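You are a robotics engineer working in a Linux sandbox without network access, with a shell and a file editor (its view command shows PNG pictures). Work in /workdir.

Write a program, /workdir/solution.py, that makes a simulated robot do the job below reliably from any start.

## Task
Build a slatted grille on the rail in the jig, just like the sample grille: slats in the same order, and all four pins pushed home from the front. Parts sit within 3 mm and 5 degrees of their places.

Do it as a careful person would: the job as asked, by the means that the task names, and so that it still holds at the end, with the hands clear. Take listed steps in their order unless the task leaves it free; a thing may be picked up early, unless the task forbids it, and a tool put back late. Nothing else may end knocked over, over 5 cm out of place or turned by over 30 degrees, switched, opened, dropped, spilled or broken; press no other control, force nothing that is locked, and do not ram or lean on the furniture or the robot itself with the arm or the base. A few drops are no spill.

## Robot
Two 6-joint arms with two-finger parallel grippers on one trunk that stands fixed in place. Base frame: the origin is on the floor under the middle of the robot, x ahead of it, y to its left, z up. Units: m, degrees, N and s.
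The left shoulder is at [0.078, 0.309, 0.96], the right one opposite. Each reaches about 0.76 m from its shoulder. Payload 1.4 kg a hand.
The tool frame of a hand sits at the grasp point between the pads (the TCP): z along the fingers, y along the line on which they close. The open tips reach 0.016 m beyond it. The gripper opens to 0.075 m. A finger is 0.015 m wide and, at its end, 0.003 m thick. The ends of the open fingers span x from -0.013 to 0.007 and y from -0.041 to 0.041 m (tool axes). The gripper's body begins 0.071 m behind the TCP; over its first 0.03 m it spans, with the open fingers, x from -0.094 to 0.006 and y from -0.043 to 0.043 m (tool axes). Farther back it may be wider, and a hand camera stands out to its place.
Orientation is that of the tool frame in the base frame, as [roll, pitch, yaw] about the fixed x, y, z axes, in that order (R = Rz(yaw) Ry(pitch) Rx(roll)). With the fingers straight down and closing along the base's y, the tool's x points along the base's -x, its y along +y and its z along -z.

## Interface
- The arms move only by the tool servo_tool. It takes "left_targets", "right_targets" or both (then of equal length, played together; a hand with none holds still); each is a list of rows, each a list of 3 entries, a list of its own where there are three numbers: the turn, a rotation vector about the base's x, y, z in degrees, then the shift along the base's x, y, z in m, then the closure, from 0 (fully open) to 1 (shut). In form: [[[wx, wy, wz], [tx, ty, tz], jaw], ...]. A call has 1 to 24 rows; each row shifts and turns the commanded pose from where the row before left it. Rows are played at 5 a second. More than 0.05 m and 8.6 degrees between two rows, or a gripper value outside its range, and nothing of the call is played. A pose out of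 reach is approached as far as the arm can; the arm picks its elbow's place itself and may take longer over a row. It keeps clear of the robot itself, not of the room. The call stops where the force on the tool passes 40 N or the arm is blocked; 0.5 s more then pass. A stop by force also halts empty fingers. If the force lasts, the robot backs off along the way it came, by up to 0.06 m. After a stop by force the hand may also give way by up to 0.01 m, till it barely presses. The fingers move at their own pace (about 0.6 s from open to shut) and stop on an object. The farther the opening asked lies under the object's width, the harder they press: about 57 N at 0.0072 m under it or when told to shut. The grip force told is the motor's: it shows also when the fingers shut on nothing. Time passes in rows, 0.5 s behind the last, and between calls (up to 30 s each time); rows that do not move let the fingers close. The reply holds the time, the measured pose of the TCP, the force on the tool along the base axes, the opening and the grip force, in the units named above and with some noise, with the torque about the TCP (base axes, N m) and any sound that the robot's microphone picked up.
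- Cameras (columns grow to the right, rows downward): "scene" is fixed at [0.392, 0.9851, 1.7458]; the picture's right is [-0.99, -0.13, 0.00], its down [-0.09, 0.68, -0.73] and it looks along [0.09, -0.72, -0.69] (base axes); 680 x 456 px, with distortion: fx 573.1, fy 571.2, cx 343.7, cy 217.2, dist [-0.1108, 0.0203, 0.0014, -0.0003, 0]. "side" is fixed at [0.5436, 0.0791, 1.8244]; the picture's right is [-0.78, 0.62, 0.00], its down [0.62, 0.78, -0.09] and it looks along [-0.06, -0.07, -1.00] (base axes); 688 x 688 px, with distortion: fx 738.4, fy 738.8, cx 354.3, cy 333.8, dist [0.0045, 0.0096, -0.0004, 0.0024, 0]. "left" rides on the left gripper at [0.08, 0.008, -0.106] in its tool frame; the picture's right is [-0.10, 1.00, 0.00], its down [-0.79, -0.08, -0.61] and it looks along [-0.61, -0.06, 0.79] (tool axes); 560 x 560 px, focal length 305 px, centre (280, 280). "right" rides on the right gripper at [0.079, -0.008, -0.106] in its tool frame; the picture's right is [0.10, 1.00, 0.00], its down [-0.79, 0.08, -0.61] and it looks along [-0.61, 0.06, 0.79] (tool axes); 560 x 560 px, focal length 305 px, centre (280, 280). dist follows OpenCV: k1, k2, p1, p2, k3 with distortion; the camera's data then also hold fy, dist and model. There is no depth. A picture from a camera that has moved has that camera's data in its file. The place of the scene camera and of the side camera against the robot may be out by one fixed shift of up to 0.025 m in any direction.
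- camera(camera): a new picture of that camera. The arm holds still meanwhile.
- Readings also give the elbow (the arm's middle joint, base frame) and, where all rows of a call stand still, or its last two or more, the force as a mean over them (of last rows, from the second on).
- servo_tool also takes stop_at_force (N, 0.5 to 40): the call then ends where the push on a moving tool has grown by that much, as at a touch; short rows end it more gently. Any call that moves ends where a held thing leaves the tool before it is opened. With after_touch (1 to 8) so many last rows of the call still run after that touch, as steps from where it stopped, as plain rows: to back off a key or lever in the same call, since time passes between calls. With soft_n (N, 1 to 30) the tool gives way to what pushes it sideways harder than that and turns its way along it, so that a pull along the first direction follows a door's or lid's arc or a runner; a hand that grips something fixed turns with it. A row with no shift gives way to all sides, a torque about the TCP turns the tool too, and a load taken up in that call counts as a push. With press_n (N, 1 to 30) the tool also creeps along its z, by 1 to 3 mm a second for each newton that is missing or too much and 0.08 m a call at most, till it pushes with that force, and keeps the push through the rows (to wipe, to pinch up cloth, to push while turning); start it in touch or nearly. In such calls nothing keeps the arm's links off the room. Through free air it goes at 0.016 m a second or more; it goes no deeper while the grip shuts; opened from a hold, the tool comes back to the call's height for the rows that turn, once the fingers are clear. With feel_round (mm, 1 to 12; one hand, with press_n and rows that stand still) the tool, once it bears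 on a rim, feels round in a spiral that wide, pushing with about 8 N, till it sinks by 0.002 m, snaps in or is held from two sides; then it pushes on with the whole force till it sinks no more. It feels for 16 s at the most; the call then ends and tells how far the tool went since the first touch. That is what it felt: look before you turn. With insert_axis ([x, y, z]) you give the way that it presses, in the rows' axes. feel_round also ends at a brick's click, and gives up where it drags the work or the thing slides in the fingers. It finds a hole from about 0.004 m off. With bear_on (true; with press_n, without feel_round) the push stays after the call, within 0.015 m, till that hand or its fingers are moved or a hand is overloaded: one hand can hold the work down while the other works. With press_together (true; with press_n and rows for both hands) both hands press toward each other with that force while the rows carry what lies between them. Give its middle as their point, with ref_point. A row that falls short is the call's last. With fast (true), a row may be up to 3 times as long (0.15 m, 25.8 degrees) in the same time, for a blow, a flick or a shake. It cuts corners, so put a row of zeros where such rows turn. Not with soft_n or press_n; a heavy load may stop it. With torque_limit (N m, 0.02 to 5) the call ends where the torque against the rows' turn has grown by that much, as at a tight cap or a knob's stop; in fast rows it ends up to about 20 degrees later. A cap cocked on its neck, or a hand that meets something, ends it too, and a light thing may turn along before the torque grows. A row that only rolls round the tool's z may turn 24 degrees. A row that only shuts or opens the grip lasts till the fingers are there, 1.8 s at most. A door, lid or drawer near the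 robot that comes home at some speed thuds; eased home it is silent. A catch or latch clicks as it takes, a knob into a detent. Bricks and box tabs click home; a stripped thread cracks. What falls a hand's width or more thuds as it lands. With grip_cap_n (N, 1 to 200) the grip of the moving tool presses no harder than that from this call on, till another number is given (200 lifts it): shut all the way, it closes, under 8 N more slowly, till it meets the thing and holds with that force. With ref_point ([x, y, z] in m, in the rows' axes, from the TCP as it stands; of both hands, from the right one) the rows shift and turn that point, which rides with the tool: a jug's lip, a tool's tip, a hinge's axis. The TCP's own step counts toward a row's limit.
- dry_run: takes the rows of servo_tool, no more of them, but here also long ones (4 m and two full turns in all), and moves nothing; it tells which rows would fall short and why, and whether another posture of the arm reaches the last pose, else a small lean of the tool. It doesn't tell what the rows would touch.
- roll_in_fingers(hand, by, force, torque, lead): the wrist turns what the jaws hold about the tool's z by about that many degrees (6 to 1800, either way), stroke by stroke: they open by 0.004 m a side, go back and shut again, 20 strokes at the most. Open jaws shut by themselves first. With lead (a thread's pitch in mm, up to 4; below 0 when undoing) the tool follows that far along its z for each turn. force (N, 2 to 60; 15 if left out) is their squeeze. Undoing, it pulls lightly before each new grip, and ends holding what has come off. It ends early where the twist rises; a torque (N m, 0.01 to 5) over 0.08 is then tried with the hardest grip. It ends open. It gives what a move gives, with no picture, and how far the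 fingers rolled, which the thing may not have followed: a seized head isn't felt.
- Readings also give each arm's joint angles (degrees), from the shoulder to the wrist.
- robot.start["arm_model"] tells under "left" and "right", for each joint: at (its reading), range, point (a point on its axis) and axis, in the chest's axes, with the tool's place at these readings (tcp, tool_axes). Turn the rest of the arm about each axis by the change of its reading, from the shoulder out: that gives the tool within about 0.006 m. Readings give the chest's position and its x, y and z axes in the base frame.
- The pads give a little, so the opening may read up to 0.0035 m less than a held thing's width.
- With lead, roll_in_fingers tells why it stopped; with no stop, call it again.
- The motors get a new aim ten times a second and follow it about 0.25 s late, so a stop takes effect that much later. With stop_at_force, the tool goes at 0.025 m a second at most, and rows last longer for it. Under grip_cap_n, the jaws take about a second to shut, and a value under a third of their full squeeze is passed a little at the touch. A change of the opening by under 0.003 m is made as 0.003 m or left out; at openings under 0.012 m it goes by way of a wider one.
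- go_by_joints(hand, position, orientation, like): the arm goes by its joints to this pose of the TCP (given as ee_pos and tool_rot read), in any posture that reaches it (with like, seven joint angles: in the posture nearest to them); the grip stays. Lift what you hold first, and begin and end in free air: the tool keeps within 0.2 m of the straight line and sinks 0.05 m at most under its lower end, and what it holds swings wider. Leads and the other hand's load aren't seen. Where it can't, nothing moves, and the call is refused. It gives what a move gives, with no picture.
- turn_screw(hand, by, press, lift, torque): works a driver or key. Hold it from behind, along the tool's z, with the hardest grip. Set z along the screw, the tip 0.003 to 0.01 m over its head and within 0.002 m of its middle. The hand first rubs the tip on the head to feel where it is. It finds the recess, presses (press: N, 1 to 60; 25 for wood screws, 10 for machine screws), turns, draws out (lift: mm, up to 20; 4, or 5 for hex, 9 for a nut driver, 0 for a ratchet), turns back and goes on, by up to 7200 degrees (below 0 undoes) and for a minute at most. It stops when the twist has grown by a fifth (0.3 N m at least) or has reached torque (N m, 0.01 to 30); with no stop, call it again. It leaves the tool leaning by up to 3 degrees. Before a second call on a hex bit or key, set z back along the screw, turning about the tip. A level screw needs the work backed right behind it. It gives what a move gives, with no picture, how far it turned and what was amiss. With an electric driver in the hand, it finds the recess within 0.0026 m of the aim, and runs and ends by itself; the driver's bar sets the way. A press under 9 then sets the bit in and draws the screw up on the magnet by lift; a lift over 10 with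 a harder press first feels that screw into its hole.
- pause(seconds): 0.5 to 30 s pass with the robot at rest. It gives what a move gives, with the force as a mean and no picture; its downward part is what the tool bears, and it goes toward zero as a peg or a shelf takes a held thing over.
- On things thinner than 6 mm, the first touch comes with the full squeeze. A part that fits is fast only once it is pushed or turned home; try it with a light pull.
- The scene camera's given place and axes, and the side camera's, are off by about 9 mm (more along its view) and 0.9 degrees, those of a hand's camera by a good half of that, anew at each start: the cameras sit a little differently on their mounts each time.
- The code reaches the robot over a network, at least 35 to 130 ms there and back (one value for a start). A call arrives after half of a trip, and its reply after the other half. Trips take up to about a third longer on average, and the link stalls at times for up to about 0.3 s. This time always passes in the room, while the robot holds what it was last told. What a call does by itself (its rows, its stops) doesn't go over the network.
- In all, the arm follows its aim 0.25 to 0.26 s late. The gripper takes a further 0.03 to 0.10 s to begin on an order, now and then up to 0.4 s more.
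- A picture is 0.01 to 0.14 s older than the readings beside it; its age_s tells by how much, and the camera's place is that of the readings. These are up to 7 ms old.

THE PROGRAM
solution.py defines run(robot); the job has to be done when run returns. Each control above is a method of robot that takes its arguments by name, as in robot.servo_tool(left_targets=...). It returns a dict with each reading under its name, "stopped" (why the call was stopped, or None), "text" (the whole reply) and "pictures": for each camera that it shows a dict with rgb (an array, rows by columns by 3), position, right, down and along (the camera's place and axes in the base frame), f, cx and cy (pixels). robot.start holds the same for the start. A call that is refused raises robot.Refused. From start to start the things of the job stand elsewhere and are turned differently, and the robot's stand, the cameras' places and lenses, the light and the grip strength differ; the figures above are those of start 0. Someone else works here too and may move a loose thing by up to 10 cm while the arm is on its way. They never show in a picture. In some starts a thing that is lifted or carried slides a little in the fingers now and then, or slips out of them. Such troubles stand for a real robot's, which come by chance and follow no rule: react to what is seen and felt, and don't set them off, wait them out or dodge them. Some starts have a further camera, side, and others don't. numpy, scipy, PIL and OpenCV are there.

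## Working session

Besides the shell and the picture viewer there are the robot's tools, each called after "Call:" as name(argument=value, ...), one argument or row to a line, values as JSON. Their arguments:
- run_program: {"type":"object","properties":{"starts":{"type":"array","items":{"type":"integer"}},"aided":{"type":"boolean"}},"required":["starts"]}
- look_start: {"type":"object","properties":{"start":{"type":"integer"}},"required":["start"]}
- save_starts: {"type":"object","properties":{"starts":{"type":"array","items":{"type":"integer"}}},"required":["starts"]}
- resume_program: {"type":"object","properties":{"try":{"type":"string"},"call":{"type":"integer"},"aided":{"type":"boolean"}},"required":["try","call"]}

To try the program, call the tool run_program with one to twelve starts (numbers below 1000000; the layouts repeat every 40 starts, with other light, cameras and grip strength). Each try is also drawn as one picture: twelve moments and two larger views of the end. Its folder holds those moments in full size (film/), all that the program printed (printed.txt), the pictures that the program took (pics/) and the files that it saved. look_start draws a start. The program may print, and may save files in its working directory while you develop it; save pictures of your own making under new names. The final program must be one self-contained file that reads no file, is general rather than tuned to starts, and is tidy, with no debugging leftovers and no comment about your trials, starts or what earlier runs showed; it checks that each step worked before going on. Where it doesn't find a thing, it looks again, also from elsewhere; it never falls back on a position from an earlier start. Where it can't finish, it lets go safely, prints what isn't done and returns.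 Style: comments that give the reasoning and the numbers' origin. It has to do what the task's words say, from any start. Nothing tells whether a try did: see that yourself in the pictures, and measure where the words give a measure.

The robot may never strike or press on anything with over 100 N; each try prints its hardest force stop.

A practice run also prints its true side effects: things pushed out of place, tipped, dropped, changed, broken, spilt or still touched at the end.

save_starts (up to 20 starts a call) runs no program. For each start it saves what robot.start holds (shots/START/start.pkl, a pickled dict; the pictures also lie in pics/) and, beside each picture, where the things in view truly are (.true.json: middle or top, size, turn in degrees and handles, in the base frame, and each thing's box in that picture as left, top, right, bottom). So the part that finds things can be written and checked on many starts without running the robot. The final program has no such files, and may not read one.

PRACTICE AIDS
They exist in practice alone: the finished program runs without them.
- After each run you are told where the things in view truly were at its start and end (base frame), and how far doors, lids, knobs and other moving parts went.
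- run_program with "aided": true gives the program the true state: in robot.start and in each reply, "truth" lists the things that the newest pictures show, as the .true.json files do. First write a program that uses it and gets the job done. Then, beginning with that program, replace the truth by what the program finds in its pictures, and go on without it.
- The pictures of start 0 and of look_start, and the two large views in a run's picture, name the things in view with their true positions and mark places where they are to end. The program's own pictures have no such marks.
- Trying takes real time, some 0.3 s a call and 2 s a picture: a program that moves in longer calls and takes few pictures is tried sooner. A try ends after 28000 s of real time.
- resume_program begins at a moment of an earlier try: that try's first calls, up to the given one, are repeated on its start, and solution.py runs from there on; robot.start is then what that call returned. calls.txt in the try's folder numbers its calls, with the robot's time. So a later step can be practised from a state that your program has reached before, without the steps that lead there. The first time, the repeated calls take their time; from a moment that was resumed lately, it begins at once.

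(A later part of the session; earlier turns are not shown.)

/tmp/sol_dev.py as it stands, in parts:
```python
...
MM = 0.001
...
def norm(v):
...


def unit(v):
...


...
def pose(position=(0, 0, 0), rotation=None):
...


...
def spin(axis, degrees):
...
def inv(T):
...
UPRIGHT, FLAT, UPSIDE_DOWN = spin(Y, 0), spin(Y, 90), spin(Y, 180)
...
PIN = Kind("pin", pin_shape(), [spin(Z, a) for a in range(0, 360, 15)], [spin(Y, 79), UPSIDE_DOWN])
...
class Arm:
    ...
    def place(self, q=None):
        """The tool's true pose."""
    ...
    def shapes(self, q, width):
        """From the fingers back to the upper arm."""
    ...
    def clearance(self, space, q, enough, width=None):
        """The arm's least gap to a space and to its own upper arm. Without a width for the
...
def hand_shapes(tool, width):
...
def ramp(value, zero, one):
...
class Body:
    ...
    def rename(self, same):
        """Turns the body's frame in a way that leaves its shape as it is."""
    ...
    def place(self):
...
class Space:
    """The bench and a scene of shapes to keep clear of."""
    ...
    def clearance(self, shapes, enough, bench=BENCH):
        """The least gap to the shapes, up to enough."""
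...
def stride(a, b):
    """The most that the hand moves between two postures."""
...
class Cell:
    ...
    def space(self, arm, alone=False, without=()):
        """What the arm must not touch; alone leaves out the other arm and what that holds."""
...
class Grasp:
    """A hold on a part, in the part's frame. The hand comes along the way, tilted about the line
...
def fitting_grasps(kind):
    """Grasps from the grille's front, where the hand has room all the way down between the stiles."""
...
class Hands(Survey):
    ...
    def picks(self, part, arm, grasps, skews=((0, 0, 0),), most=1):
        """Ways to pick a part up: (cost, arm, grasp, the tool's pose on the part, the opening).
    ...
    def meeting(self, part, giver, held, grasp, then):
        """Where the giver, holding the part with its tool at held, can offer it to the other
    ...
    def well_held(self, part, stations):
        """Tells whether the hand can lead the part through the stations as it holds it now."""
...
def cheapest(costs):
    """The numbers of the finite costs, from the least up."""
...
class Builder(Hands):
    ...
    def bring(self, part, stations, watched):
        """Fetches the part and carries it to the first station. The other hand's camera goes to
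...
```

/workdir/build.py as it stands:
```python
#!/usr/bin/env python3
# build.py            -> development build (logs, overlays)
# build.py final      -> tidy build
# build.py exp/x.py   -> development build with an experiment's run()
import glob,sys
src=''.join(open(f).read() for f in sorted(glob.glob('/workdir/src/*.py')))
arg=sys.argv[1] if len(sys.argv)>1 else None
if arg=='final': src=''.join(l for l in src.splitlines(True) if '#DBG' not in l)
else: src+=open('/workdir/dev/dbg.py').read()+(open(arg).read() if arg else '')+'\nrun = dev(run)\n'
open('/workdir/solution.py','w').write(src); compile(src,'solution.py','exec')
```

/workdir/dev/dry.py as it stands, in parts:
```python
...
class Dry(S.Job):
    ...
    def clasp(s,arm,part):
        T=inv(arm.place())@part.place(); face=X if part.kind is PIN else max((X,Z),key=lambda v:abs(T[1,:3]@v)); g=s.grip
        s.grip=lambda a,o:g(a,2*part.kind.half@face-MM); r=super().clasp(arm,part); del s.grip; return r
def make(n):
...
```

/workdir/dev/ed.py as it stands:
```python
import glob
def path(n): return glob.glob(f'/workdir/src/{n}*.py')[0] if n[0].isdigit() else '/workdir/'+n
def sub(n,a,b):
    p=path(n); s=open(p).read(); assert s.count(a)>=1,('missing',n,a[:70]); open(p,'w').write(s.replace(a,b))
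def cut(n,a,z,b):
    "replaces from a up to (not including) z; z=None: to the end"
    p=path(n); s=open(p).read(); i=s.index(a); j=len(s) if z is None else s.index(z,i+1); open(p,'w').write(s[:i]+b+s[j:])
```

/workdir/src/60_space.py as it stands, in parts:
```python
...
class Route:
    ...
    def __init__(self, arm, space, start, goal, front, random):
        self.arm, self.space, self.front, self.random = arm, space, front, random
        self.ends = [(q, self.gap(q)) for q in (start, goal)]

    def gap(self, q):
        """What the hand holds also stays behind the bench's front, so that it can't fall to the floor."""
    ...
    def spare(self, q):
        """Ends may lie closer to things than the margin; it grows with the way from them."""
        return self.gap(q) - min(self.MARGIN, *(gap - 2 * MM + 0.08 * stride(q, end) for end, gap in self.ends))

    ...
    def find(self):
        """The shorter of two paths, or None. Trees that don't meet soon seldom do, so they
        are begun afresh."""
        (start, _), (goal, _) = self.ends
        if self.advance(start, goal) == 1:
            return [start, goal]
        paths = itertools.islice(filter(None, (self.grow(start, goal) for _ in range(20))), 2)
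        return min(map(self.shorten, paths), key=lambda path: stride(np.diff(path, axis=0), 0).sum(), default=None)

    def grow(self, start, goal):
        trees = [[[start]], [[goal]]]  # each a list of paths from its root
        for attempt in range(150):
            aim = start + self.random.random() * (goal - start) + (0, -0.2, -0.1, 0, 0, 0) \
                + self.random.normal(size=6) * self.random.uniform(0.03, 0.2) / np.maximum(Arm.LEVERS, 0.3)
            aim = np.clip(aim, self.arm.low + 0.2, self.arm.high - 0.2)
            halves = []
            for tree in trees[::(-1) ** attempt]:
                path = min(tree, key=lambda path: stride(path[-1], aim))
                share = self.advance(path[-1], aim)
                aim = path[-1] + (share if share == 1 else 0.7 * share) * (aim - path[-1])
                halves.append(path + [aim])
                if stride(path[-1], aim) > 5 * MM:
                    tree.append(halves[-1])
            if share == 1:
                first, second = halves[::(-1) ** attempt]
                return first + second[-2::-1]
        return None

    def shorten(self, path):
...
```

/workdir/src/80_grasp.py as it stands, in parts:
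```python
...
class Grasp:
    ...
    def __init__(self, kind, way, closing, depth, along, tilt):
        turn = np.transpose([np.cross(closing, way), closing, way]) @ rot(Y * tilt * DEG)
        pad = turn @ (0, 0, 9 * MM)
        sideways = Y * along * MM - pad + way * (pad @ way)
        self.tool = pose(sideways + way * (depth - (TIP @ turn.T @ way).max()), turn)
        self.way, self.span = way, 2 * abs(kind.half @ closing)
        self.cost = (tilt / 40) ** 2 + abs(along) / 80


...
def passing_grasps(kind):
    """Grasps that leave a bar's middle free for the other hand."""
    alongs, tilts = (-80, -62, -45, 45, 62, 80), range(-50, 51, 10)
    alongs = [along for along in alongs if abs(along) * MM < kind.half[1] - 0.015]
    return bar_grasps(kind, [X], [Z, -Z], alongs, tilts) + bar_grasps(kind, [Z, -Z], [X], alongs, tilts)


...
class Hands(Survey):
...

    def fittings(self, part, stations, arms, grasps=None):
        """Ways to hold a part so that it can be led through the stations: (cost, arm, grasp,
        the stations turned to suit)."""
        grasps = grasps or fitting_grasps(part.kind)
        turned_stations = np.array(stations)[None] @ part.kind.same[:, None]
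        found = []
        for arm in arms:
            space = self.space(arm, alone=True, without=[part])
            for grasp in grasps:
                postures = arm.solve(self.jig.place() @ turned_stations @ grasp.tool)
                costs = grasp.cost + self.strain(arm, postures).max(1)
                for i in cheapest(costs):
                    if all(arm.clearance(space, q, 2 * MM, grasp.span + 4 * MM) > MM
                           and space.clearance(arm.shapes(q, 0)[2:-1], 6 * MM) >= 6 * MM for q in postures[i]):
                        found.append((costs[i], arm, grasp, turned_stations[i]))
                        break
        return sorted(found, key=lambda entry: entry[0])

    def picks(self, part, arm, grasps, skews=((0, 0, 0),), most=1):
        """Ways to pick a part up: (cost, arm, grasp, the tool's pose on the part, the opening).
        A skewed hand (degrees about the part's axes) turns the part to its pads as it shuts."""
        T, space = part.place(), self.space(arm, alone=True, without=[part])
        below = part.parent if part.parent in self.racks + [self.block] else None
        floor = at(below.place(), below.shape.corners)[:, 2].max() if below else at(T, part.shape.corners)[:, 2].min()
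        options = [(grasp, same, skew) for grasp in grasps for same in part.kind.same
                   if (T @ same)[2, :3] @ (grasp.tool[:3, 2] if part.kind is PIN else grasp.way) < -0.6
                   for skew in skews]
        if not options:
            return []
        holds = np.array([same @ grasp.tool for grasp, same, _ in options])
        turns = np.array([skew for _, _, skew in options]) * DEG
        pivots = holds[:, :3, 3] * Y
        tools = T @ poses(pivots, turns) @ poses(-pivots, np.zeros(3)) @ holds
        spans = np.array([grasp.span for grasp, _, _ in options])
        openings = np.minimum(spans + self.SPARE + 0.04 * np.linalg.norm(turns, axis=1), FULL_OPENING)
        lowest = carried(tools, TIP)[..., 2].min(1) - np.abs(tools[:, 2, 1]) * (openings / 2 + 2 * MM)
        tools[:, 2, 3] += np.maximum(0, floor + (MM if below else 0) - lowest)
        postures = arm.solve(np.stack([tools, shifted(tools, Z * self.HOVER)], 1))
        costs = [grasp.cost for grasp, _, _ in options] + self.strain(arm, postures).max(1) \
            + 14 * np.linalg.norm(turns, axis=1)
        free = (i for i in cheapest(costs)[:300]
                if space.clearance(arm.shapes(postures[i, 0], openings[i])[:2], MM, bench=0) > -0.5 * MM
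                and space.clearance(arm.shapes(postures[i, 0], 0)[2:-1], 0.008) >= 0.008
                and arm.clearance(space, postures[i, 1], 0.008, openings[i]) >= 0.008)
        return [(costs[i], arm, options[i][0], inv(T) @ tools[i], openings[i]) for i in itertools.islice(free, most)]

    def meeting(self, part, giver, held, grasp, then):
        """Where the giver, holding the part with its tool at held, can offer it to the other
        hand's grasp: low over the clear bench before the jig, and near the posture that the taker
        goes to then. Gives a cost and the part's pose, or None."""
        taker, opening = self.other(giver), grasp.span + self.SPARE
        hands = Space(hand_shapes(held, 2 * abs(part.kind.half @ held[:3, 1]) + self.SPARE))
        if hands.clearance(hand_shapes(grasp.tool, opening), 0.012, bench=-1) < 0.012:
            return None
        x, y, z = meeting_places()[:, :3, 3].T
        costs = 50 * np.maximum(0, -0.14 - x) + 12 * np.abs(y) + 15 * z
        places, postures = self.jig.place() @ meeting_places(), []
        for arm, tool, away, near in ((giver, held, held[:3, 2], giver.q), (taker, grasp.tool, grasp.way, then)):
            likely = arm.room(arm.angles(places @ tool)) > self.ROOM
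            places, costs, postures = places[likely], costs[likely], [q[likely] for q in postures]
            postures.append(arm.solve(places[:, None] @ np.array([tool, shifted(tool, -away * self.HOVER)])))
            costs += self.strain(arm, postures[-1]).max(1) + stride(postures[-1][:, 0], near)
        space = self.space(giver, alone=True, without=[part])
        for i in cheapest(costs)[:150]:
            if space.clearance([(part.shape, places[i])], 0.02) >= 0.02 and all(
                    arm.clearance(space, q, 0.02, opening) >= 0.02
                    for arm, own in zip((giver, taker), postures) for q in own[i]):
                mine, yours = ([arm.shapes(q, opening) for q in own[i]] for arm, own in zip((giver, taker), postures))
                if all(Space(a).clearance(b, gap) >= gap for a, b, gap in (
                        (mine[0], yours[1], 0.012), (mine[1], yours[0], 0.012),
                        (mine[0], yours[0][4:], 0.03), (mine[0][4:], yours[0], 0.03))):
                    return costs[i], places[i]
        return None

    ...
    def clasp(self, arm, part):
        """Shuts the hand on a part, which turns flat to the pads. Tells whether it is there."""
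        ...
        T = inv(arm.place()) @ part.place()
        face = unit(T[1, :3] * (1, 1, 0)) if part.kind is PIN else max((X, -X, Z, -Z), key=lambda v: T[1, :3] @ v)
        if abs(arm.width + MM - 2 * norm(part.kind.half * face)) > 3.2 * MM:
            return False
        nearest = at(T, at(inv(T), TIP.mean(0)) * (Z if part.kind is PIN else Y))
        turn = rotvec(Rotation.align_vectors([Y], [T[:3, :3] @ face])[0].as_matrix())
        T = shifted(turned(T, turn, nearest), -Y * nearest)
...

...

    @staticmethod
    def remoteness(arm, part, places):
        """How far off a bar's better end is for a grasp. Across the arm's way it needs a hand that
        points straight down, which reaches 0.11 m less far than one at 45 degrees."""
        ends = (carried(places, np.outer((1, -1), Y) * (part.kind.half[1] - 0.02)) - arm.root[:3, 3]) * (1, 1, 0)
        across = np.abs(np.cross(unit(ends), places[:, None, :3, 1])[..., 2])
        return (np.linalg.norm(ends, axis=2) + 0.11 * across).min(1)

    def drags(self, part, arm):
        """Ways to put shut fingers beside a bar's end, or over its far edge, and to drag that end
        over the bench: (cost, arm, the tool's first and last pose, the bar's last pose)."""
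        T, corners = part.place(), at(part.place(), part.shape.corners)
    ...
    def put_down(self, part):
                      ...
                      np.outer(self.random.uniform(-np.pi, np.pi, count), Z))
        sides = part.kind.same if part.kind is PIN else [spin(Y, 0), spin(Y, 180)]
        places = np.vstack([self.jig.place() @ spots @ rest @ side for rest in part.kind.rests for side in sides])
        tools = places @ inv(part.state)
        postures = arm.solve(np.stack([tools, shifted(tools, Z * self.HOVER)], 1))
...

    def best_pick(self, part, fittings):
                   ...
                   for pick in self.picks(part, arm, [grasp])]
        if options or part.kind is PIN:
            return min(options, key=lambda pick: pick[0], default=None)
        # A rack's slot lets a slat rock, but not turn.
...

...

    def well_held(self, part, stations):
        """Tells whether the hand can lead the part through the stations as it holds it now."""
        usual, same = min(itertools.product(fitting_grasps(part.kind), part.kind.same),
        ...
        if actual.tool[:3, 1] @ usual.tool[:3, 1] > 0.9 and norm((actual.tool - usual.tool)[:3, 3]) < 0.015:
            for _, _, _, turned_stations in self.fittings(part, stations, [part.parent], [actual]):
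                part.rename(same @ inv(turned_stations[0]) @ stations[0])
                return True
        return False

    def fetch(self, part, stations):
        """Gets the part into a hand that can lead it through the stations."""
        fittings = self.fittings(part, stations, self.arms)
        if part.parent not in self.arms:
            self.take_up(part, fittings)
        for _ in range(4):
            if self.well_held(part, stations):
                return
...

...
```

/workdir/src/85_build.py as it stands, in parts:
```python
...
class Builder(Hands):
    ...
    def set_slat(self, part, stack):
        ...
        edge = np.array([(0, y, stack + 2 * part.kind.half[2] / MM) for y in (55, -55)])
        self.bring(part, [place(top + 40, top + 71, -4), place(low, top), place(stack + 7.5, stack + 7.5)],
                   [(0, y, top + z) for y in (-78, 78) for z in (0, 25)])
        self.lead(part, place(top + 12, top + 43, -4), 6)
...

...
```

```bash
cd /workdir && cat > /tmp/e.py <<'E'
from ed import *
sub('80',"""        self.way, self.span = way, 2 * abs(kind.half @ closing)
        self.cost = (tilt / 40) ** 2 + abs(along) / 80
""","""        self.way, self.span = way, norm(girth(kind, self.tool))
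        self.cost = (tilt / 40) ** 2 + abs(along) / 80


def girth(kind, tool):
    \"\"\"The way from one pad to the other through a part, for a pose of the tool on it.\"\"\"
    if kind is PIN:
        return unit(tool[:3, 1] * (1, 1, 0)) * (13 if tool[2, 3] > 0 else 6) * MM
    return 2 * kind.half * max((X, -X, Z, -Z), key=lambda face: tool[:3, 1] @ face)
""")
sub('80','''    """Grasps that leave a bar's middle free for the other hand."""
''','''    """Grasps that leave a bar's middle or a pin's head free for the other hand."""
    if kind is PIN:
        return [Grasp(kind, Z, Y, -6 * MM, 0, tilt) for tilt in (0, 20, -20, 40, -40)]
''')
cut('80',"                for i in cheapest(costs):\n                    if all(arm.clearance","    def picks(","""                for i in cheapest(costs):
                    cost = costs[i] + self.cramp(arm, space, postures[i])
                    if cost < np.inf and all(arm.clearance(space, q, 2 * MM, grasp.span + 4 * MM) > MM
                                             for q in postures[i]):
                        found.append((cost, arm, grasp, turned_stations[i]))
                        break
        return sorted(found, key=lambda entry: entry[0])

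""")
sub('80',"    def fittings(self, part,",'''    @staticmethod
    def cramp(arm, space, postures):
        """A cost for an arm that comes near things behind its fingers; infinite under 7 mm."""
        gap = 30 * MM
        for q in postures:
            gap = space.clearance(arm.shapes(q, 0)[2:-1], gap)
            if gap < 7 * MM:
                return np.inf
        return 30 * MM / gap - 1

    def fittings(self, part,''')
cut('80',"        free = (i for i in cheapest(costs)[:300]","    def meeting(","""        found = []
        for i in cheapest(costs)[:300]:
            cost = costs[i] + self.cramp(arm, space, postures[i]) if len(found) < most else np.inf
            if cost < np.inf and arm.clearance(space, postures[i, 1], 0.008, openings[i]) >= 0.008 \\
                    and space.clearance(arm.shapes(postures[i, 0], openings[i])[:2], MM, bench=0) > -0.5 * MM:
                found.append((cost, arm, options[i][0], inv(T) @ tools[i], openings[i]))
        return found

""")
sub('80',"""        hands = Space(hand_shapes(held, 2 * abs(part.kind.half @ held[:3, 1]) + self.SPARE))
        if hands.clearance(hand_shapes(grasp.tool, opening), 0.012, bench=-1) < 0.012:
""","""        hands = Space(hand_shapes(held, norm(girth(part.kind, held)) + self.SPARE))
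        close = (5 if part.kind is PIN else 12) * MM
        if hands.clearance(hand_shapes(grasp.tool, opening), close, bench=-1) < close \\
                or norm((held - grasp.tool)[:3, 3]) < 0.025:
""")
sub('80',"(mine[0], yours[1], 0.012), (mine[1], yours[0], 0.012),","(mine[0], yours[1], 0.012), (mine[1], yours[0], 0.012), (mine[0][2:], yours[0][2:], 0.012),")
sub('80',"""        face = unit(T[1, :3] * (1, 1, 0)) if part.kind is PIN else max((X, -X, Z, -Z), key=lambda v: T[1, :3] @ v)
        if abs(arm.width + MM - 2 * norm(part.kind.half * face)) > 3.2 * MM:
""","""        through = girth(part.kind, inv(T))
        if abs(arm.width + MM - norm(through)) > 3.2 * MM:
""")
sub('80',"[T[:3, :3] @ face])","[T[:3, :3] @ unit(through)])")
sub('80',"""        if options or part.kind is PIN:
""","""        if part.kind is PIN and not options:
            options = [pick for arm in self.arms for pick in self.picks(part, arm, fitting_grasps(PIN))]
        if options or part.kind is PIN:
""")
sub('80',"def well_held(self, part, stations):\n        \"\"\"Tells whether the hand can lead the part through the stations as it holds it now.","def well_held(self, part, stations, limit):\n        \"\"\"Tells whether the hand, as it holds the part now, can lead it through the stations at a cost\n        under the limit.")
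sub('80',"""            for _, _, _, turned_stations in self.fittings(part, stations, [part.parent], [actual]):
                part.rename(same @ inv(turned_stations[0]) @ stations[0])
                return True
""","""            for cost, _, _, turned_stations in self.fittings(part, stations, [part.parent], [actual]):
                if cost < limit:
                    part.rename(same @ inv(turned_stations[0]) @ stations[0])
                    return True
""")
sub('80',"""        fittings = self.fittings(part, stations, self.arms)
""","""        fittings = self.fittings(part, stations, self.arms)
        limit = min((cost for cost, *_ in fittings), default=0) + 2.5  # beyond, passing it on is better
        fittings = [fitting for fitting in fittings if fitting[0] < limit]
""")
sub('80',"if self.well_held(part, stations):","if self.well_held(part, stations, limit + 1):")
sub('60',"        self.ends = [(q, self.gap(q)) for q in (start, goal)]\n","        self.ends = [(q, self.gap(q)) for q in (start, goal)]\n        self.growth = 0.08\n")
sub('60',"0.08 * stride(q, end)","self.growth * stride(q, end)")
sub('60',"""                return first + second[-2::-1]
        return None""","""                return first + second[-2::-1]
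        self.growth *= 0.8
        return None""")
sub('60',"""        are begun afresh.""","""        are begun afresh, with less margin near the ends.""")
sub('60',"aim = start + self.random.random() * (goal - start) +","aim = start + ramp(self.random.random(), 0.2, 0.8) * (goal - start) +")
sub('85',"""        self.bring(part, [place(top + 40, top + 71, -4), place(low, top), place(stack + 7.5, stack + 7.5)],
                   [(0""","""        self.bring(part, [place(top + 40, top + 71, -4), place(low, top + 25), place(stack + 7.5, stack + 7.5)],
                   [(0""")
E
./py /tmp/e.py; (timeout 560 ./py dev/dry.py 0 1 2 > /tmp/d0.txt 2>&1 &) ; timeout 560 ./py dev/dry.py 16 13 22 8 > /tmp/d1.txt 2>&1; cat /tmp/d0.txt /tmp/d1.txt
```

```text
0 [0.595 0.02 ] FAIL the right hand missed the pin 16 61 s 1295 pass 16 drag 0 ["the right hand missed the pin 7 ['persist', 'add', 'set_pin', 'bring', 'fetch', 'pass_on', 'hand_over']", "the right hand missed the pin 7 ['persist', 'add', 'set_pin', 'bring', 'fetch', 'pass_on', 'hand_over']", "no room to put down the pin 3 ['persist', 'back_out', 'put_down']"]
1 [ 0.545 -0.03 ] ok 18 102 s 1371 pass 13 drag 0 []
2 [ 0.445 -0.03 ] ok 18 123 s 1344 pass 12 drag 0 []
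16 [ 0.595 -0.03 ] FAIL the right hand missed the pin 16 70 s 1334 pass 17 drag 1 ["the right hand missed the pin 7 ['persist', 'add', 'set_pin', 'bring', 'fetch', 'pass_on', 'hand_over']", "the right hand missed the pin 7 ['persist', 'add', 'set_pin', 'bring', 'fetch', 'pass_on', 'hand_over']", "no room to put down the pin 3 ['persist', 'back_out', 'put_down']"]
13 [0.595 0.07 ] FAIL the right hand missed the pin 16 74 s 1295 pass 16 drag 0 ["the right hand missed the pin 7 ['persist', 'add', 'set_pin', 'bring', 'fetch', 'pass_on', 'hand_over']", "the right hand missed the pin 7 ['persist', 'add', 'set_pin', 'bring', 'fetch', 'pass_on', 'hand_over']", "no room to put down the pin 3 ['persist', 'back_out', 'put_down']"]
22 [0.495 0.12 ] ok 18 95 s 1397 pass 12 drag 1 []
8 [ 0.545 -0.08 ] ok 18 85 s 1347 pass 12 drag 0 []
```

```bash
cd /workdir && cat > /tmp/e.py <<'E'
from ed import *
sub('dev/dry.py',"face=X if part.kind is PIN else max((X,Z),key=lambda v:abs(T[1,:3]@v)); ","")
sub('dev/dry.py',"2*part.kind.half@face-MM","norm(girth(part.kind,inv(T)))-MM")
sub('80',"""        sides = part.kind.same if part.kind is PIN else [spin(Y, 0), spin(Y, 180)]
        places = np.vstack([self.jig.place() @ spots @ rest @ side for rest in part.kind.rests for side in sides])
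""","""        rests = [pose(17 * MM * Z)] if part.kind is PIN else [
            rest @ side for rest in part.kind.rests for side in (UPRIGHT, UPSIDE_DOWN)]
        places = np.vstack([self.jig.place() @ spots @ rest for rest in rests])
""")
E
./py /tmp/e.py; (timeout 560 ./py dev/dry.py 0 28 > /tmp/d0.txt 2>&1 &) ; timeout 560 ./py dev/dry.py 16 13 > /tmp/d1.txt 2>&1; cat /tmp/d0.txt /tmp/d1.txt; grep -E "PICK|TROUBLE|PUSH |PASS" /tmp/dry/0/out.txt | tail -14 | cut -c1-200
```

```text
0 [0.595 0.02 ] ok 18 82 s 1411 pass 14 drag 0 []
28 [0.595 0.07 ] ok 18 93 s 1469 pass 16 drag 1 []
16 [ 0.595 -0.03 ] ok 18 109 s 1446 pass 15 drag 1 []
13 [0.595 0.07 ] ok 18 86 s 1452 pass 16 drag 0 []
[0] PICK white slat right 1.4 [  0.  -43.4  13.5 122.  122.  -10.7] [ -1. -37.  62.  65. -10.  89.]
[0] PASS 4.5 [0.45 0.05 0.82] [ 0.9 -0.3  0.2] [1.  0.3 0. ] -2 [ 26. -48.  98. -17.  24.  58.] [-21. -53.  87.  26. -31. -12.]
[0] PICK top rail right 10.5 [ -4.6 -65.9  12.7 -91.8 109.    5.5] [  7.  -9.  14.  49.  13. -51.]
[0] PASS 3.9 [ 0.45 -0.01  0.8 ] [ 0.5  0.8 -0. ] [ 1.  -0.3  0. ] 2 [ 19. -41.  67.  60.  45. -26.] [-26. -48. 110. -24. -22. -88.]
[0] PICK pin left 2.2 [ -5.2   0.   16.8   0.  145.    0. ] [ -8. -22.  36.  41.   5.  -7.]
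[0] PUSH left 2.2 [ 0.96 -0.27 -0.02] [-30. -65. 113. -47.  14.  87.]
[0] PICK pin left 2.2 [ -5.2   0.   16.8   0.  145.    0. ] [ -3. -24.  39.  39.   2.  -3.]
[0] PUSH left 2.4 [ 0.99 -0.17  0.05] [-43. -53.  89. -39.  33. -44.]
[0] PICK pin left 0.9 [ -5.2   0.   16.8   0.  145.    0. ] [  1. -24.  40.  39.  -1.   1.]
[0] PASS 4.8 [0.47 0.04 0.88] [-0.9  0.3  0.3] [0. 0. 1.] 0 [-10. -38.  71.  50. -63. -83.] [ 24. -48. 105. -47.  51.   8.]
[0] PASS 5.7 [0.46 0.07 0.88] [ 0.9 -0.1  0.3] [-0.5  0.  -0.9] 0 [ 25. -42.  95. -42.  55.  45.] [-11. -60.  96.  26. -67.  82.]
[0] PUSH left 2.4 [ 0.87 -0.12 -0.48] [-23. -50. 104. -24.  14. -31.]
[0] PICK pin left 4.0 [ -5.2   0.   16.8   0.  145.    0. ] [  6. -23.  38.  40.  -3.   5.]
[0] PUSH left 2.9 [ 0.96 -0.26 -0.09] [-49. -20.  74. -48.  34.  67.]
```

```bash
cd /workdir && ./build.py && cat lg
```

```text
#!/bin/bash
# short log of a run
grep -vE " mv | pic |settle|  opt |\] part |\] spot |^ +[~^]+$|CHECKPOINT|view " runs/$1*/out.txt -h | cut -c1-${2:-150}
```

Call:
run_program(
  starts=[40,42,57],
)

```text
start 40: the program ran to its end; ended at 806 s after 317 calls; force stops 0; side effects: sd stile l is still touched; picture: runs/027_start40/film.png
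truly, at the start (base frame, m): grille stile middle [0.412, 0.041, 0.749], turned -8.0 degrees; grille stile middle [0.503, 0.041, 0.749], turned -9.0 degrees; white slat middle [0.405, -0.25, 0.754], turned -90.0 degrees; beech slat middle [0.405, 0.29, 0.758], turned -90.0 degrees; walnut slat middle [0.557, -0.25, 0.754], turned -90.0 degrees; beech slat middle [0.443, 0.29, 0.758], turned -90.0 degrees; white slat middle [0.443, -0.25, 0.754], turned -90.0 degrees; beech slat middle [0.481, 0.29, 0.758], turned -90.0 degrees; white slat middle [0.481, -0.25, 0.754], turned -90.0 degrees; beech slat middle [0.519, 0.29, 0.758], turned -90.0 degrees; walnut slat middle [0.595, -0.25, 0.754], turned -90.0 degrees; beech slat middle [0.557, 0.29, 0.758], turned -90.0 degrees; white slat middle [0.519, -0.25, 0.754], turned -90.0 degrees; top grille rail middle [0.731, -0.158, 0.756], turned -108.0 degrees; walnut pin middle [0.67, 0.358, 0.757], turned -90.0 degrees; walnut pin middle [0.67, 0.313, 0.757], turned -90.0 degrees
truly, at the end (base frame, m): grille stile middle [0.308, -0.357, 1.049], turned -103.0 degrees; grille stile middle [0.503, 0.041, 0.749], turned -9.0 degrees; white slat middle [0.405, -0.25, 0.754], turned -90.0 degrees; beech slat middle [0.405, 0.29, 0.758], turned -90.0 degrees; walnut slat middle [0.557, -0.25, 0.754], turned -90.0 degrees; beech slat middle [0.443, 0.29, 0.758], turned -90.0 degrees; white slat middle [0.443, -0.25, 0.754], turned -90.0 degrees; beech slat middle [0.481, 0.29, 0.758], turned -90.0 degrees; white slat middle [0.481, -0.25, 0.754], turned -90.0 degrees; beech slat middle [0.519, 0.29, 0.758], turned -90.0 degrees; walnut slat middle [0.595, -0.25, 0.754], turned -90.0 degrees; beech slat middle [0.557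, 0.29, 0.758], turned -90.0 degrees; white slat middle [0.519, -0.25, 0.754], turned -90.0 degrees; top grille rail middle [0.731, -0.158, 0.756], turned -108.0 degrees; walnut pin middle [0.67, 0.358, 0.757], turned -90.0 degrees; walnut pin middle [0.67, 0.313, 0.757], turned -90.0 degrees
Not finished: a stile is nowhere to be seen. Not built in: stile, stile, top rail, beech slat, beech slat, beech slat, beech slat, beech slat, white slat, white slat, white slat, white slat, walnut slat, walnut slat, pin, pin, pin, pin.

start 42: the program ran to its end; ended at 2332 s after 1061 calls; force stops 0; side effects: none; picture: runs/027_start42/film.png
truly, at the start (base frame, m): grille stile middle [0.251, -0.079, 0.749], turned 10.0 degrees; grille stile middle [0.363, -0.015, 0.749], turned 6.0 degrees; white slat middle [0.255, -0.3, 0.754], turned -90.0 degrees; beech slat middle [0.255, 0.24, 0.758], turned -90.0 degrees; walnut slat middle [0.407, -0.3, 0.754], turned -90.0 degrees; beech slat middle [0.293, 0.24, 0.758], turned -90.0 degrees; white slat middle [0.293, -0.3, 0.754], turned -90.0 degrees; beech slat middle [0.331, 0.24, 0.758], turned -90.0 degrees; white slat middle [0.331, -0.3, 0.754], turned -90.0 degrees; beech slat middle [0.369, 0.24, 0.758], turned -90.0 degrees; walnut slat middle [0.445, -0.3, 0.754], turned -90.0 degrees; beech slat middle [0.407, 0.24, 0.758], turned -90.0 degrees; white slat middle [0.369, -0.3, 0.754], turned -90.0 degrees; top grille rail middle [0.629, -0.283, 0.756], turned -58.0 degrees; walnut pin middle [0.52, 0.307, 0.757], turned -90.0 degrees; walnut pin middle [0.52, 0.262, 0.757], turned -90.0 degrees
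truly, at the end (base frame, m): grille stile middle [0.445, 0.057, 0.909], turned -90.0 degrees; grille stile middle [0.446, -0.117, 0.909], turned 90.0 degrees; white slat middle [0.445, -0.029, 0.826], turned -90.0 degrees; beech slat middle [0.445, -0.029, 0.843], turned 90.0 degrees; walnut slat middle [0.445, -0.029, 0.859], turned 90.0 degrees; beech slat middle [0.445, -0.029, 0.876], turned 90.0 degrees; white slat middle [0.446, -0.029, 0.892], turned -90.0 degrees; beech slat middle [0.445, -0.029, 0.908], turned 90.0 degrees; white slat middle [0.445, -0.029, 0.925], turned -89.0 degrees; beech slat middle [0.445, -0.029, 0.941], turned -89.0 degrees; walnut slat middle [0.445, -0.029, 0.958], turned 91.0 degrees; beech slat middle [0.445, -0.029, 0.974], turned -89.0 degrees; white slat middle [0.445, -0.029, 0.991], turned -89.0 degrees; top grille rail middle [0.445, -0.03, 1.015], turned 90.0 degrees; walnut pin middle [0.441, -0.119, 0.809], turned 90.0 degrees; walnut pin middle [0.44, 0.059, 0.809], turned 101.0 degrees
The grille is built.

start 57: the program ran to its end; ended at 213 s after 104 calls; force stops 0; side effects: none; picture: runs/027_start57/film.png
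truly, at the start (base frame, m): grille stile middle [0.304, 0.041, 0.749], turned -12.0 degrees; grille stile middle [0.415, -0.002, 0.749], turned -1.0 degrees; white slat middle [0.305, -0.25, 0.754], turned -90.0 degrees; beech slat middle [0.305, 0.29, 0.758], turned -90.0 degrees; walnut slat middle [0.457, -0.25, 0.754], turned -90.0 degrees; beech slat middle [0.343, 0.29, 0.758], turned -90.0 degrees; white slat middle [0.343, -0.25, 0.754], turned -90.0 degrees; beech slat middle [0.381, 0.29, 0.758], turned -90.0 degrees; white slat middle [0.381, -0.25, 0.754], turned -90.0 degrees; beech slat middle [0.419, 0.29, 0.758], turned -90.0 degrees; walnut slat middle [0.495, -0.25, 0.754], turned -90.0 degrees; beech slat middle [0.457, 0.29, 0.758], turned -90.0 degrees; white slat middle [0.419, -0.25, 0.754], turned -90.0 degrees; top grille rail middle [0.709, -0.12, 0.756], turned -62.0 degrees; walnut pin middle [0.57, 0.357, 0.757], turned -90.0 degrees; walnut pin middle [0.57, 0.312, 0.757], turned -90.0 degrees
truly, at the end (base frame, m): grille stile middle [0.495, 0.107, 0.909], turned -90.0 degrees; grille stile middle [0.494, -0.067, 0.909], turned 90.0 degrees; white slat middle [0.305, -0.25, 0.754], turned -90.0 degrees; beech slat middle [0.305, 0.29, 0.758], turned -90.0 degrees; walnut slat middle [0.457, -0.25, 0.754], turned -90.0 degrees; beech slat middle [0.343, 0.29, 0.758], turned -90.0 degrees; white slat middle [0.343, -0.25, 0.754], turned -90.0 degrees; beech slat middle [0.381, 0.29, 0.758], turned -90.0 degrees; white slat middle [0.381, -0.25, 0.754], turned -90.0 degrees; beech slat middle [0.419, 0.29, 0.758], turned -90.0 degrees; walnut slat middle [0.495, -0.25, 0.754], turned -90.0 degrees; beech slat middle [0.457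, 0.29, 0.758], turned -90.0 degrees; white slat middle [0.419, -0.25, 0.754], turned -90.0 degrees; top grille rail middle [0.709, -0.12, 0.756], turned -62.0 degrees; walnut pin middle [0.57, 0.357, 0.757], turned -90.0 degrees; walnut pin middle [0.57, 0.312, 0.757], turned -90.0 degrees
Not finished: no way to pick up the white slat. Not built in: top rail, beech slat, beech slat, beech slat, beech slat, beech slat, white slat, white slat, white slat, white slat, walnut slat, walnut slat, pin, pin, pin, pin.
```

```bash
cd /workdir && tail -qn1 runs/027_*/out.txt; ls -la --time-style=full-iso runs/027_*/out.txt; ./lg 027_start40 200 | head -60; ./lg 027_start57 200 | head -40
```

```text
[317] real 1005 cpu 207
[1061] real 3167 cpu 355
[104] real 246 cpu 39
-rw-r--r-- 1 agent agent  52324 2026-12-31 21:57:16.213095901 +0000 runs/027_start40/out.txt
-rw-r--r-- 1 agent agent 153181 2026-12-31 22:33:18.646584509 +0000 runs/027_start42/out.txt
-rw-r--r-- 1 agent agent  17422 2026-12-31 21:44:33.611593766 +0000 runs/027_start57/out.txt
[14] sample [3, 1, 4, 1, 3, 1, 3, 1, 4, 1, 3] 0.5233387
[16] sample [3, 1, 4, 1, 3, 1, 3, 1, 4, 1, 3] 0.55878025
[20]   SURPRISE [0.3  0.46]
[30]   SURPRISE [0.24 0.35]
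[36]   SURPRISE [0.21 0.34]
[51]   SURPRISE [0.31 0.4 ]
[54]   SURPRISE [0.34 0.69]
[61]   SURPRISE [0.51 0.61]
[72]   SURPRISE [0.2  0.41]
[72] PICK stile right 1.5 [  5.1  -0.    0.  -69.3 -69.3  69.3] [ 49. -26.  44.  71.  -4. -28.]
[75]   confirm stile 0.12 0.42 [ 0.4 -0.3  2.7  5.1  0.4 -0.6]
[75] TROUBLE the stile is not where it was 9 ['persist', 'add', 'set_stile', 'bring', 'fetch', 'take_up', 'pick', 'hover_over', 'lose']
[77]   SURPRISE [0.23 0.28]
[79]   SURPRISE [0.23 0.44]
[83]   SURPRISE [0.18 0.3 ]
[85]   SURPRISE [0.37 0.43]
[87]   SURPRISE [0.45 0.66]
[87] PICK stile right 1.0 [ -5.1  -0.    0.  -69.3  69.3 -69.3] [ 44. -41.  72.  57.  -3. -38.]
[90]   SURPRISE [0.2  0.42]
[99]   confirm stile 0.33 0.3 [-1.4  3.8  0.  -0.  -1.   1.2]
[102]   confirm stile 0.35 0.36 [-0.2  3.8 -0.  -0.1 -0.3  0.5]
[102] TROUBLE the stile can't be made out in the fingers 5 ['persist', 'add', 'set_stile', 'bring', 'check_hold']
[108]   SURPRISE [0.22 0.43]
[110]   SURPRISE [0.13 0.34]
[110] PICK stile right 0.9 [ -5.1   0.    0.  -69.3  69.3 -69.3] [ 38. -46.  82.  49.  -3. -18.]
[112]   SURPRISE [0.15 0.23]
[123]   confirm stile 0.5 0.47 [-0.3  0.2 -0.  -0.   0.  -0.3]
[125]   PECK 0 [0. 0. 0.] [0. 0. 0.] [1.6 0.3 4.4]
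[126]   PECK 1 [-0.4  0.4  0. ] [-0.8 -0.1  0. ] [0.6 0.4 4.4]
[127]   PECK 2 [ 0.1 -0.8  0. ] [-1.3 -0.1  0. ] [ 0.4 -0.4  4.1]
[128]   PECK 3 [0.6 0.8 0. ] [-1.5 -0.4  0. ] [ 1.6 -0.2  4.3]
[131]   SURPRISE [0.35 0.49]
[131]   confirm stile 0.46 0.43 [-0.4  0.2  0.   0.  -0.  -0.3]
[131]   SEEN [ 3.9 -0.3  7.8]
[132]   PECK 4 [-1.2 -0.2  0. ] [-1.5 -0.4  0. ] [ 1.5 -0.7  5.5]
[133]   PECK 5 [ 1.1 -0.7  0. ] [-2.9 -0.1  0. ] [ 1.3 -0.7  5.3]
[134]   PECK 6 [-0.4  1.4  0. ] [-2.9 -0.1  0. ] [-0.5  2.2  5.5]
[135]   PECK 7 [-0.7 -1.4  0. ] [-2.9 -0.5  0. ] [-1.4 -1.1  5.5]
[138]   SURPRISE [0.4  0.55]
[138]   confirm stile 0.46 0.48 [-2.6 -7.   0.4  0.1 -0.4  1.1]
[138]   SEEN [-0.1  3.3  7.3]
[139]   PECK 8 [1.6 0.6 0. ] [-2.9 -0.5  0. ] [ 2.9 -0.7  4.4]
[140]   PECK 9 [-1.7  0.7  0. ] [-3.5  0.1  0. ] [-2.2  1.3  5.3]
[141]   PECK 10 [ 0.8 -1.7  0. ] [-3.2 -0.1  0. ] [ 1.1 -1.8  5. ]
[142]   PECK 11 [0.6 1.9 0. ] [-3.4 -0.1  0. ] [-0.3  1.8  5.4]
[145]   SURPRISE [0.41 0.49]
[145]   confirm stile 0.44 0.42 [-0.3  0.8  0.  -0.  -0.1 -0.4]
[148]   SURPRISE [0.42 0.49]
[148]   confirm stile 0.39 0.46 [-11.2 -27.8  -0.7  -1.6  -1.5  21.7]
[148]   SEEN [1.7 2.4 9.4]
[149]   PECK 12 [0. 0. 0.] [-3.4 -0.1  0. ] [0.1 1.7 7.1]
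[150]   PECK 13 [ 0.6 -0.1  0. ] [-3.4 -0.9  0. ] [0.3 0.4 6.9]
[151]   PECK 14 [-0.5  0.7  0. ] [-3.2 -1.2  0. ] [-0.1  0.3  7.3]
[152]   PECK 15 [-0.1 -1.   0. ] [-3.4 -1.   0. ] [-0.8 -0.6  6.9]
[155]   confirm stile 0.38 0.35 [-0.2 -3.8  0.1  0.1 -0.   1.4]
[158]   confirm stile 0.43 0.4 [-0.8 -4.4  0.1  0.1  0.1  1.3]
[158]   SEEN [ 3.1 -0.4 10.5]
[159]   PECK 16 [0.9 0.8 0. ] [-3.4 -1.   0. ] [ 1.2 -0.5  7.4]
[160]   PECK 17 [-1.3  0.1  0. ] [-3.6 -0.4  0. ] [-1.8  1.   8.4]
[161]   PECK 18 [ 1. -1.  0.] [-3.4 -0.9  0. ] [ 0.4 -0.5  7.8]
[14] sample [3, 1, 4, 1, 3, 1, 3, 1, 4, 1, 3] 0.5999733
[16] sample [3, 1, 4, 1, 3, 1, 3, 1, 4, 1, 3] 0.5611078
[40] PICK stile right 2.0 [  5.1  -0.    0.  -69.3 -69.3  69.3] [ 57. -36.  63.  62.   1. -23.]
[56]   PECK 0 [0. 0. 0.] [0. 0. 0.] [-1.3 -1.  -8.2]
[59]   SEEN [ 1.3 -0.6 -7.2]
[61]   SINK 1 [[0.8, -0.3, 0.6]]
[65]   PROUD stile 0.94 [[-1.0, 0.6, 0.1]]
[65] SET stile
[65] PICK stile right 1.8 [ -6.  -63.6   0.  -73.7  61.9 -61.9] [ 35. -43.  76.  50.   9. -55.]
[72] PASS 8.6 [ 0.35 -0.    0.95] [ 0.5 -0.4 -0.8] [0.9 0.5 0. ] -4 [ 24. -75. 132. -38.  53. -51.] [-27. -79. 131. -45. -60.  41.]
[92]   PECK 0 [0. 0. 0.] [0. 0. 0.] [-1.6  0.4 -8.1]
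[95]   SEEN [-0.8  0.2 -9.4]
[97]   SINK 1 [[0.6, 0.4, 0.3]]
[101]   PROUD stile 0.92 [[-0.5, 0.0, 0.3]]
[101] SET stile
[101] TROUBLE no way to pick up the white slat 7 ['persist', 'add', 'set_slat', 'bring', 'fetch', 'take_up', 'draw_near']
[102] TROUBLE no way to pick up the white slat 7 ['persist', 'add', 'set_slat', 'bring', 'fetch', 'take_up', 'draw_near']
[102] TROUBLE no way to pick up the white slat 7 ['persist', 'add', 'set_slat', 'bring', 'fetch', 'take_up', 'draw_near']
[102] TROUBLE no way to pick up the white slat 7 ['persist', 'add', 'set_slat', 'bring', 'fetch', 'take_up', 'draw_near']
[102] TROUBLE no way to pick up the white slat 7 ['persist', 'add', 'set_slat', 'bring', 'fetch', 'take_up', 'draw_near']
[102] TROUBLE no way to pick up the white slat 7 ['persist', 'add', 'set_slat', 'bring', 'fetch', 'take_up', 'draw_near']
[104] real 246 cpu 39
```

View /workdir/runs/027_start42/film.png

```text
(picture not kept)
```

```bash
cd /workdir; grep -vE " mv |  opt " runs/027_start40/out.txt | head -64 | cut -c1-200; python3 dev/mont.py dev/a.png 4 0.42 $(ls runs/027_start40/o00*.jpg | head -12)
```

```text
[0]  pic l cam [-4.   1.3 -5.3  0.1 -0.   0.2] F:0.99 F:1.00
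[0]  pic r cam [-1.5  1.8 10.  -0.1 -0.1 -0.2] F:0.97 F:0.98
[0] view left cost 5.8
[2] spot jig 0.52 0.94 0.97 [0.59 0.03 0.73]
[2] spot sample grille 0.63 0.92 1.0 [0.77 0.15 0.73]
[2]  pic l cam [-2.   0.2 -3.3  0.6 -0.8  0. ] F:0.97 F:0.95 ji:0.95 sagr:0.92
[2] view right cost 3.1
[4] spot rack 0.78 0.86 1.0 [ 0.51 -0.24  0.73]
[4]  pic r cam [ -3.6   6.2 -11.5  -2.6  -1.6  -0. ] F:0.98 F:0.96 ji:0.19 sagr:0.15 ra:0.87
[4] view left cost 2.2
[6] spot rack 0.62 0.89 1.0 [0.5  0.29 0.75]
[6] spot pin block 0.82 0.87 1.0 [0.67 0.29 0.75]
[6] spot sample grille 0.58 0.9 0.85 [0.78 0.14 0.75]
[6]  pic l cam [-3.4  1.   1.3 -0.6 -1.1  0.4] F:0.96 F:0.94 ji:0.93 sagr:0.92 ra:0.91 pibl:0.88
[6] view right cost 4.6
[8] spot rack 0.5 0.84 0.75 [ 0.53 -0.22  0.77]
[8]  pic r cam [ 8.5  6.8 10.6 -2.3  2.8 -4.9] F:0.84 F:0.86 ji:0.33 sagr:0.15 ra:0.89 pibl:0.29
[8] view left cost 1.4
[10] spot rack 0.69 0.9 0.96 [0.5  0.29 0.74]
[10] spot sample grille 0.66 0.86 0.86 [0.77 0.13 0.74]
[10]  pic l cam [ 1.9 -2.2 -0.6 -0.  -0.3  0.2] F:0.98 F:0.96 ji:0.86 sagr:0.90 ra:0.92 pibl:0.79
[10] view right cost 2.0
[12] view left cost 1.8
[14]  pic l cam [ 1.2 -2.8  0.6  0.2  0.3 -0.2] F:1.00 F:1.00 sagr:0.95
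[14] sample [3, 1, 4, 1, 3, 1, 3, 1, 4, 1, 3] 0.5233387
[14] view left cost 1.4
[16]  pic l cam [-1.1 -1.3  1.5  0.  -0.  -0. ] F:1.00 F:0.96 ji:0.91 sagr:0.90
[16] sample [3, 1, 4, 1, 3, 1, 3, 1, 4, 1, 3] 0.55878025
[16] view right cost 1.6
[18]  pic r cam [-0.1 -0.1 -0.3  0.  -0.  -0.1] F:0.89 F:0.84 ji:0.22 sagr:0.22 ra:0.27
[18] view right cost 2.0
[20]   SURPRISE [0.3  0.46]
[20]  pic r cam [ 1.6  0.8 14.4 -0.7  1.5  1. ] F:0.82 F:0.94 ji:0.15 sagr:0.32 ra:0.95
[20] part white slat 0.74 [ 0.52  -0.214  0.754]
[20] part white slat 0.61 [ 0.482 -0.217  0.754]
[20] part white slat 0.61 [ 0.406 -0.225  0.754]
[20] view left cost 1.9
[22]  pic l cam [-0.9 -1.  -1.2  0.2  0.  -0.1] F:0.98 F:0.95 sagr:0.83 ra:0.92 pibl:0.90
[22] view left cost 1.8
[24]  pic l cam [-0.6 -1.3 -2.6  0.   0.1 -0.3] F:0.96 F:0.91 ji:0.84 sagr:0.73 ra:0.91 pibl:0.90
[24] part beech slat 0.96 [0.516 0.285 0.758]
[24] part beech slat 0.95 [0.554 0.285 0.758]
[24] part beech slat 0.91 [0.478 0.285 0.758]
[24] part beech slat 0.82 [0.403 0.286 0.758]
[24] part beech slat 0.79 [0.44  0.285 0.758]
[24] view left cost 2.0
[26]  pic l cam [ 1.3  0.5 -0.2 -0.   0.1  0.1] F:0.97 F:0.98 ji:0.93 sagr:0.72 ra:0.97 pibl:0.84
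[26] view left cost 2.1
[28]  pic l cam [ 0.2 -3.4 -0.1  0.2  0.1  0.2] F:0.97 F:0.96 sagr:0.79 ra:0.98 pibl:0.97
[28] part pin 0.95 [0.666 0.263 0.76 ]
[28] part pin 0.92 [0.666 0.308 0.76 ]
[28] part pin 0.9 [0.666 0.352 0.76 ]
[28] part pin 0.88 [0.666 0.218 0.76 ]
[28] view right cost 3.2
[30]   SURPRISE [0.24 0.35]
[30]  pic r cam [-3.6 -5.5 -3.8  1.6 -0.8  0.6] F:0.96 F:0.96 ji:0.31 sagr:0.21 ra:0.53 ra:0.21 pibl:0.33 besl:0.14 besl:0.14 besl:0.13 besl:0.16 besl:0.18 whsl:0.95 whsl:0.93 whsl:1.00 pi:0.68 pi:0.5
[30] view right cost 4.1
[32]  pic r cam [-2.7  1.  -1.  -0.3 -0.3 -0.2] F:0.92 F:0.90 ji:0.12 sagr:0.10 ra:0.16 pibl:0.43 besl:0.06 besl:0.20 pi:0.33
[32] part walnut slat 0.6 [ 0.601 -0.223  0.754]
[32] view left cost 2.5
[34]  pic l cam [-0.6 -0.8  0.5  0.2 -0.1 -0.2] F:0.96 F:0.96 ji:0.91 sagr:0.84 ra:0.13 ra:0.93 pibl:0.90 besl:1.00 besl:1.00 besl:1.00 besl:0.98 besl:0.99 whsl:0.13 whsl:0.13 whsl:0.11 wasl:0.06 pi:0
[34] view right cost 1.8
[36]   SURPRISE [0.21 0.34]
[36]  pic r cam [ 2.2 -1.5 -2.5  1.5  0.5  1.6] F:0.79 F:0.81 ji:0.11 ra:0.62 ra:0.16 pibl:0.23 besl:0.29 besl:0.20 besl:0.31 besl:0.12 besl:0.45 whsl:0.34 whsl:0.90 whsl:0.92 wasl:0.22 pi:0.18 pi:0.3
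```

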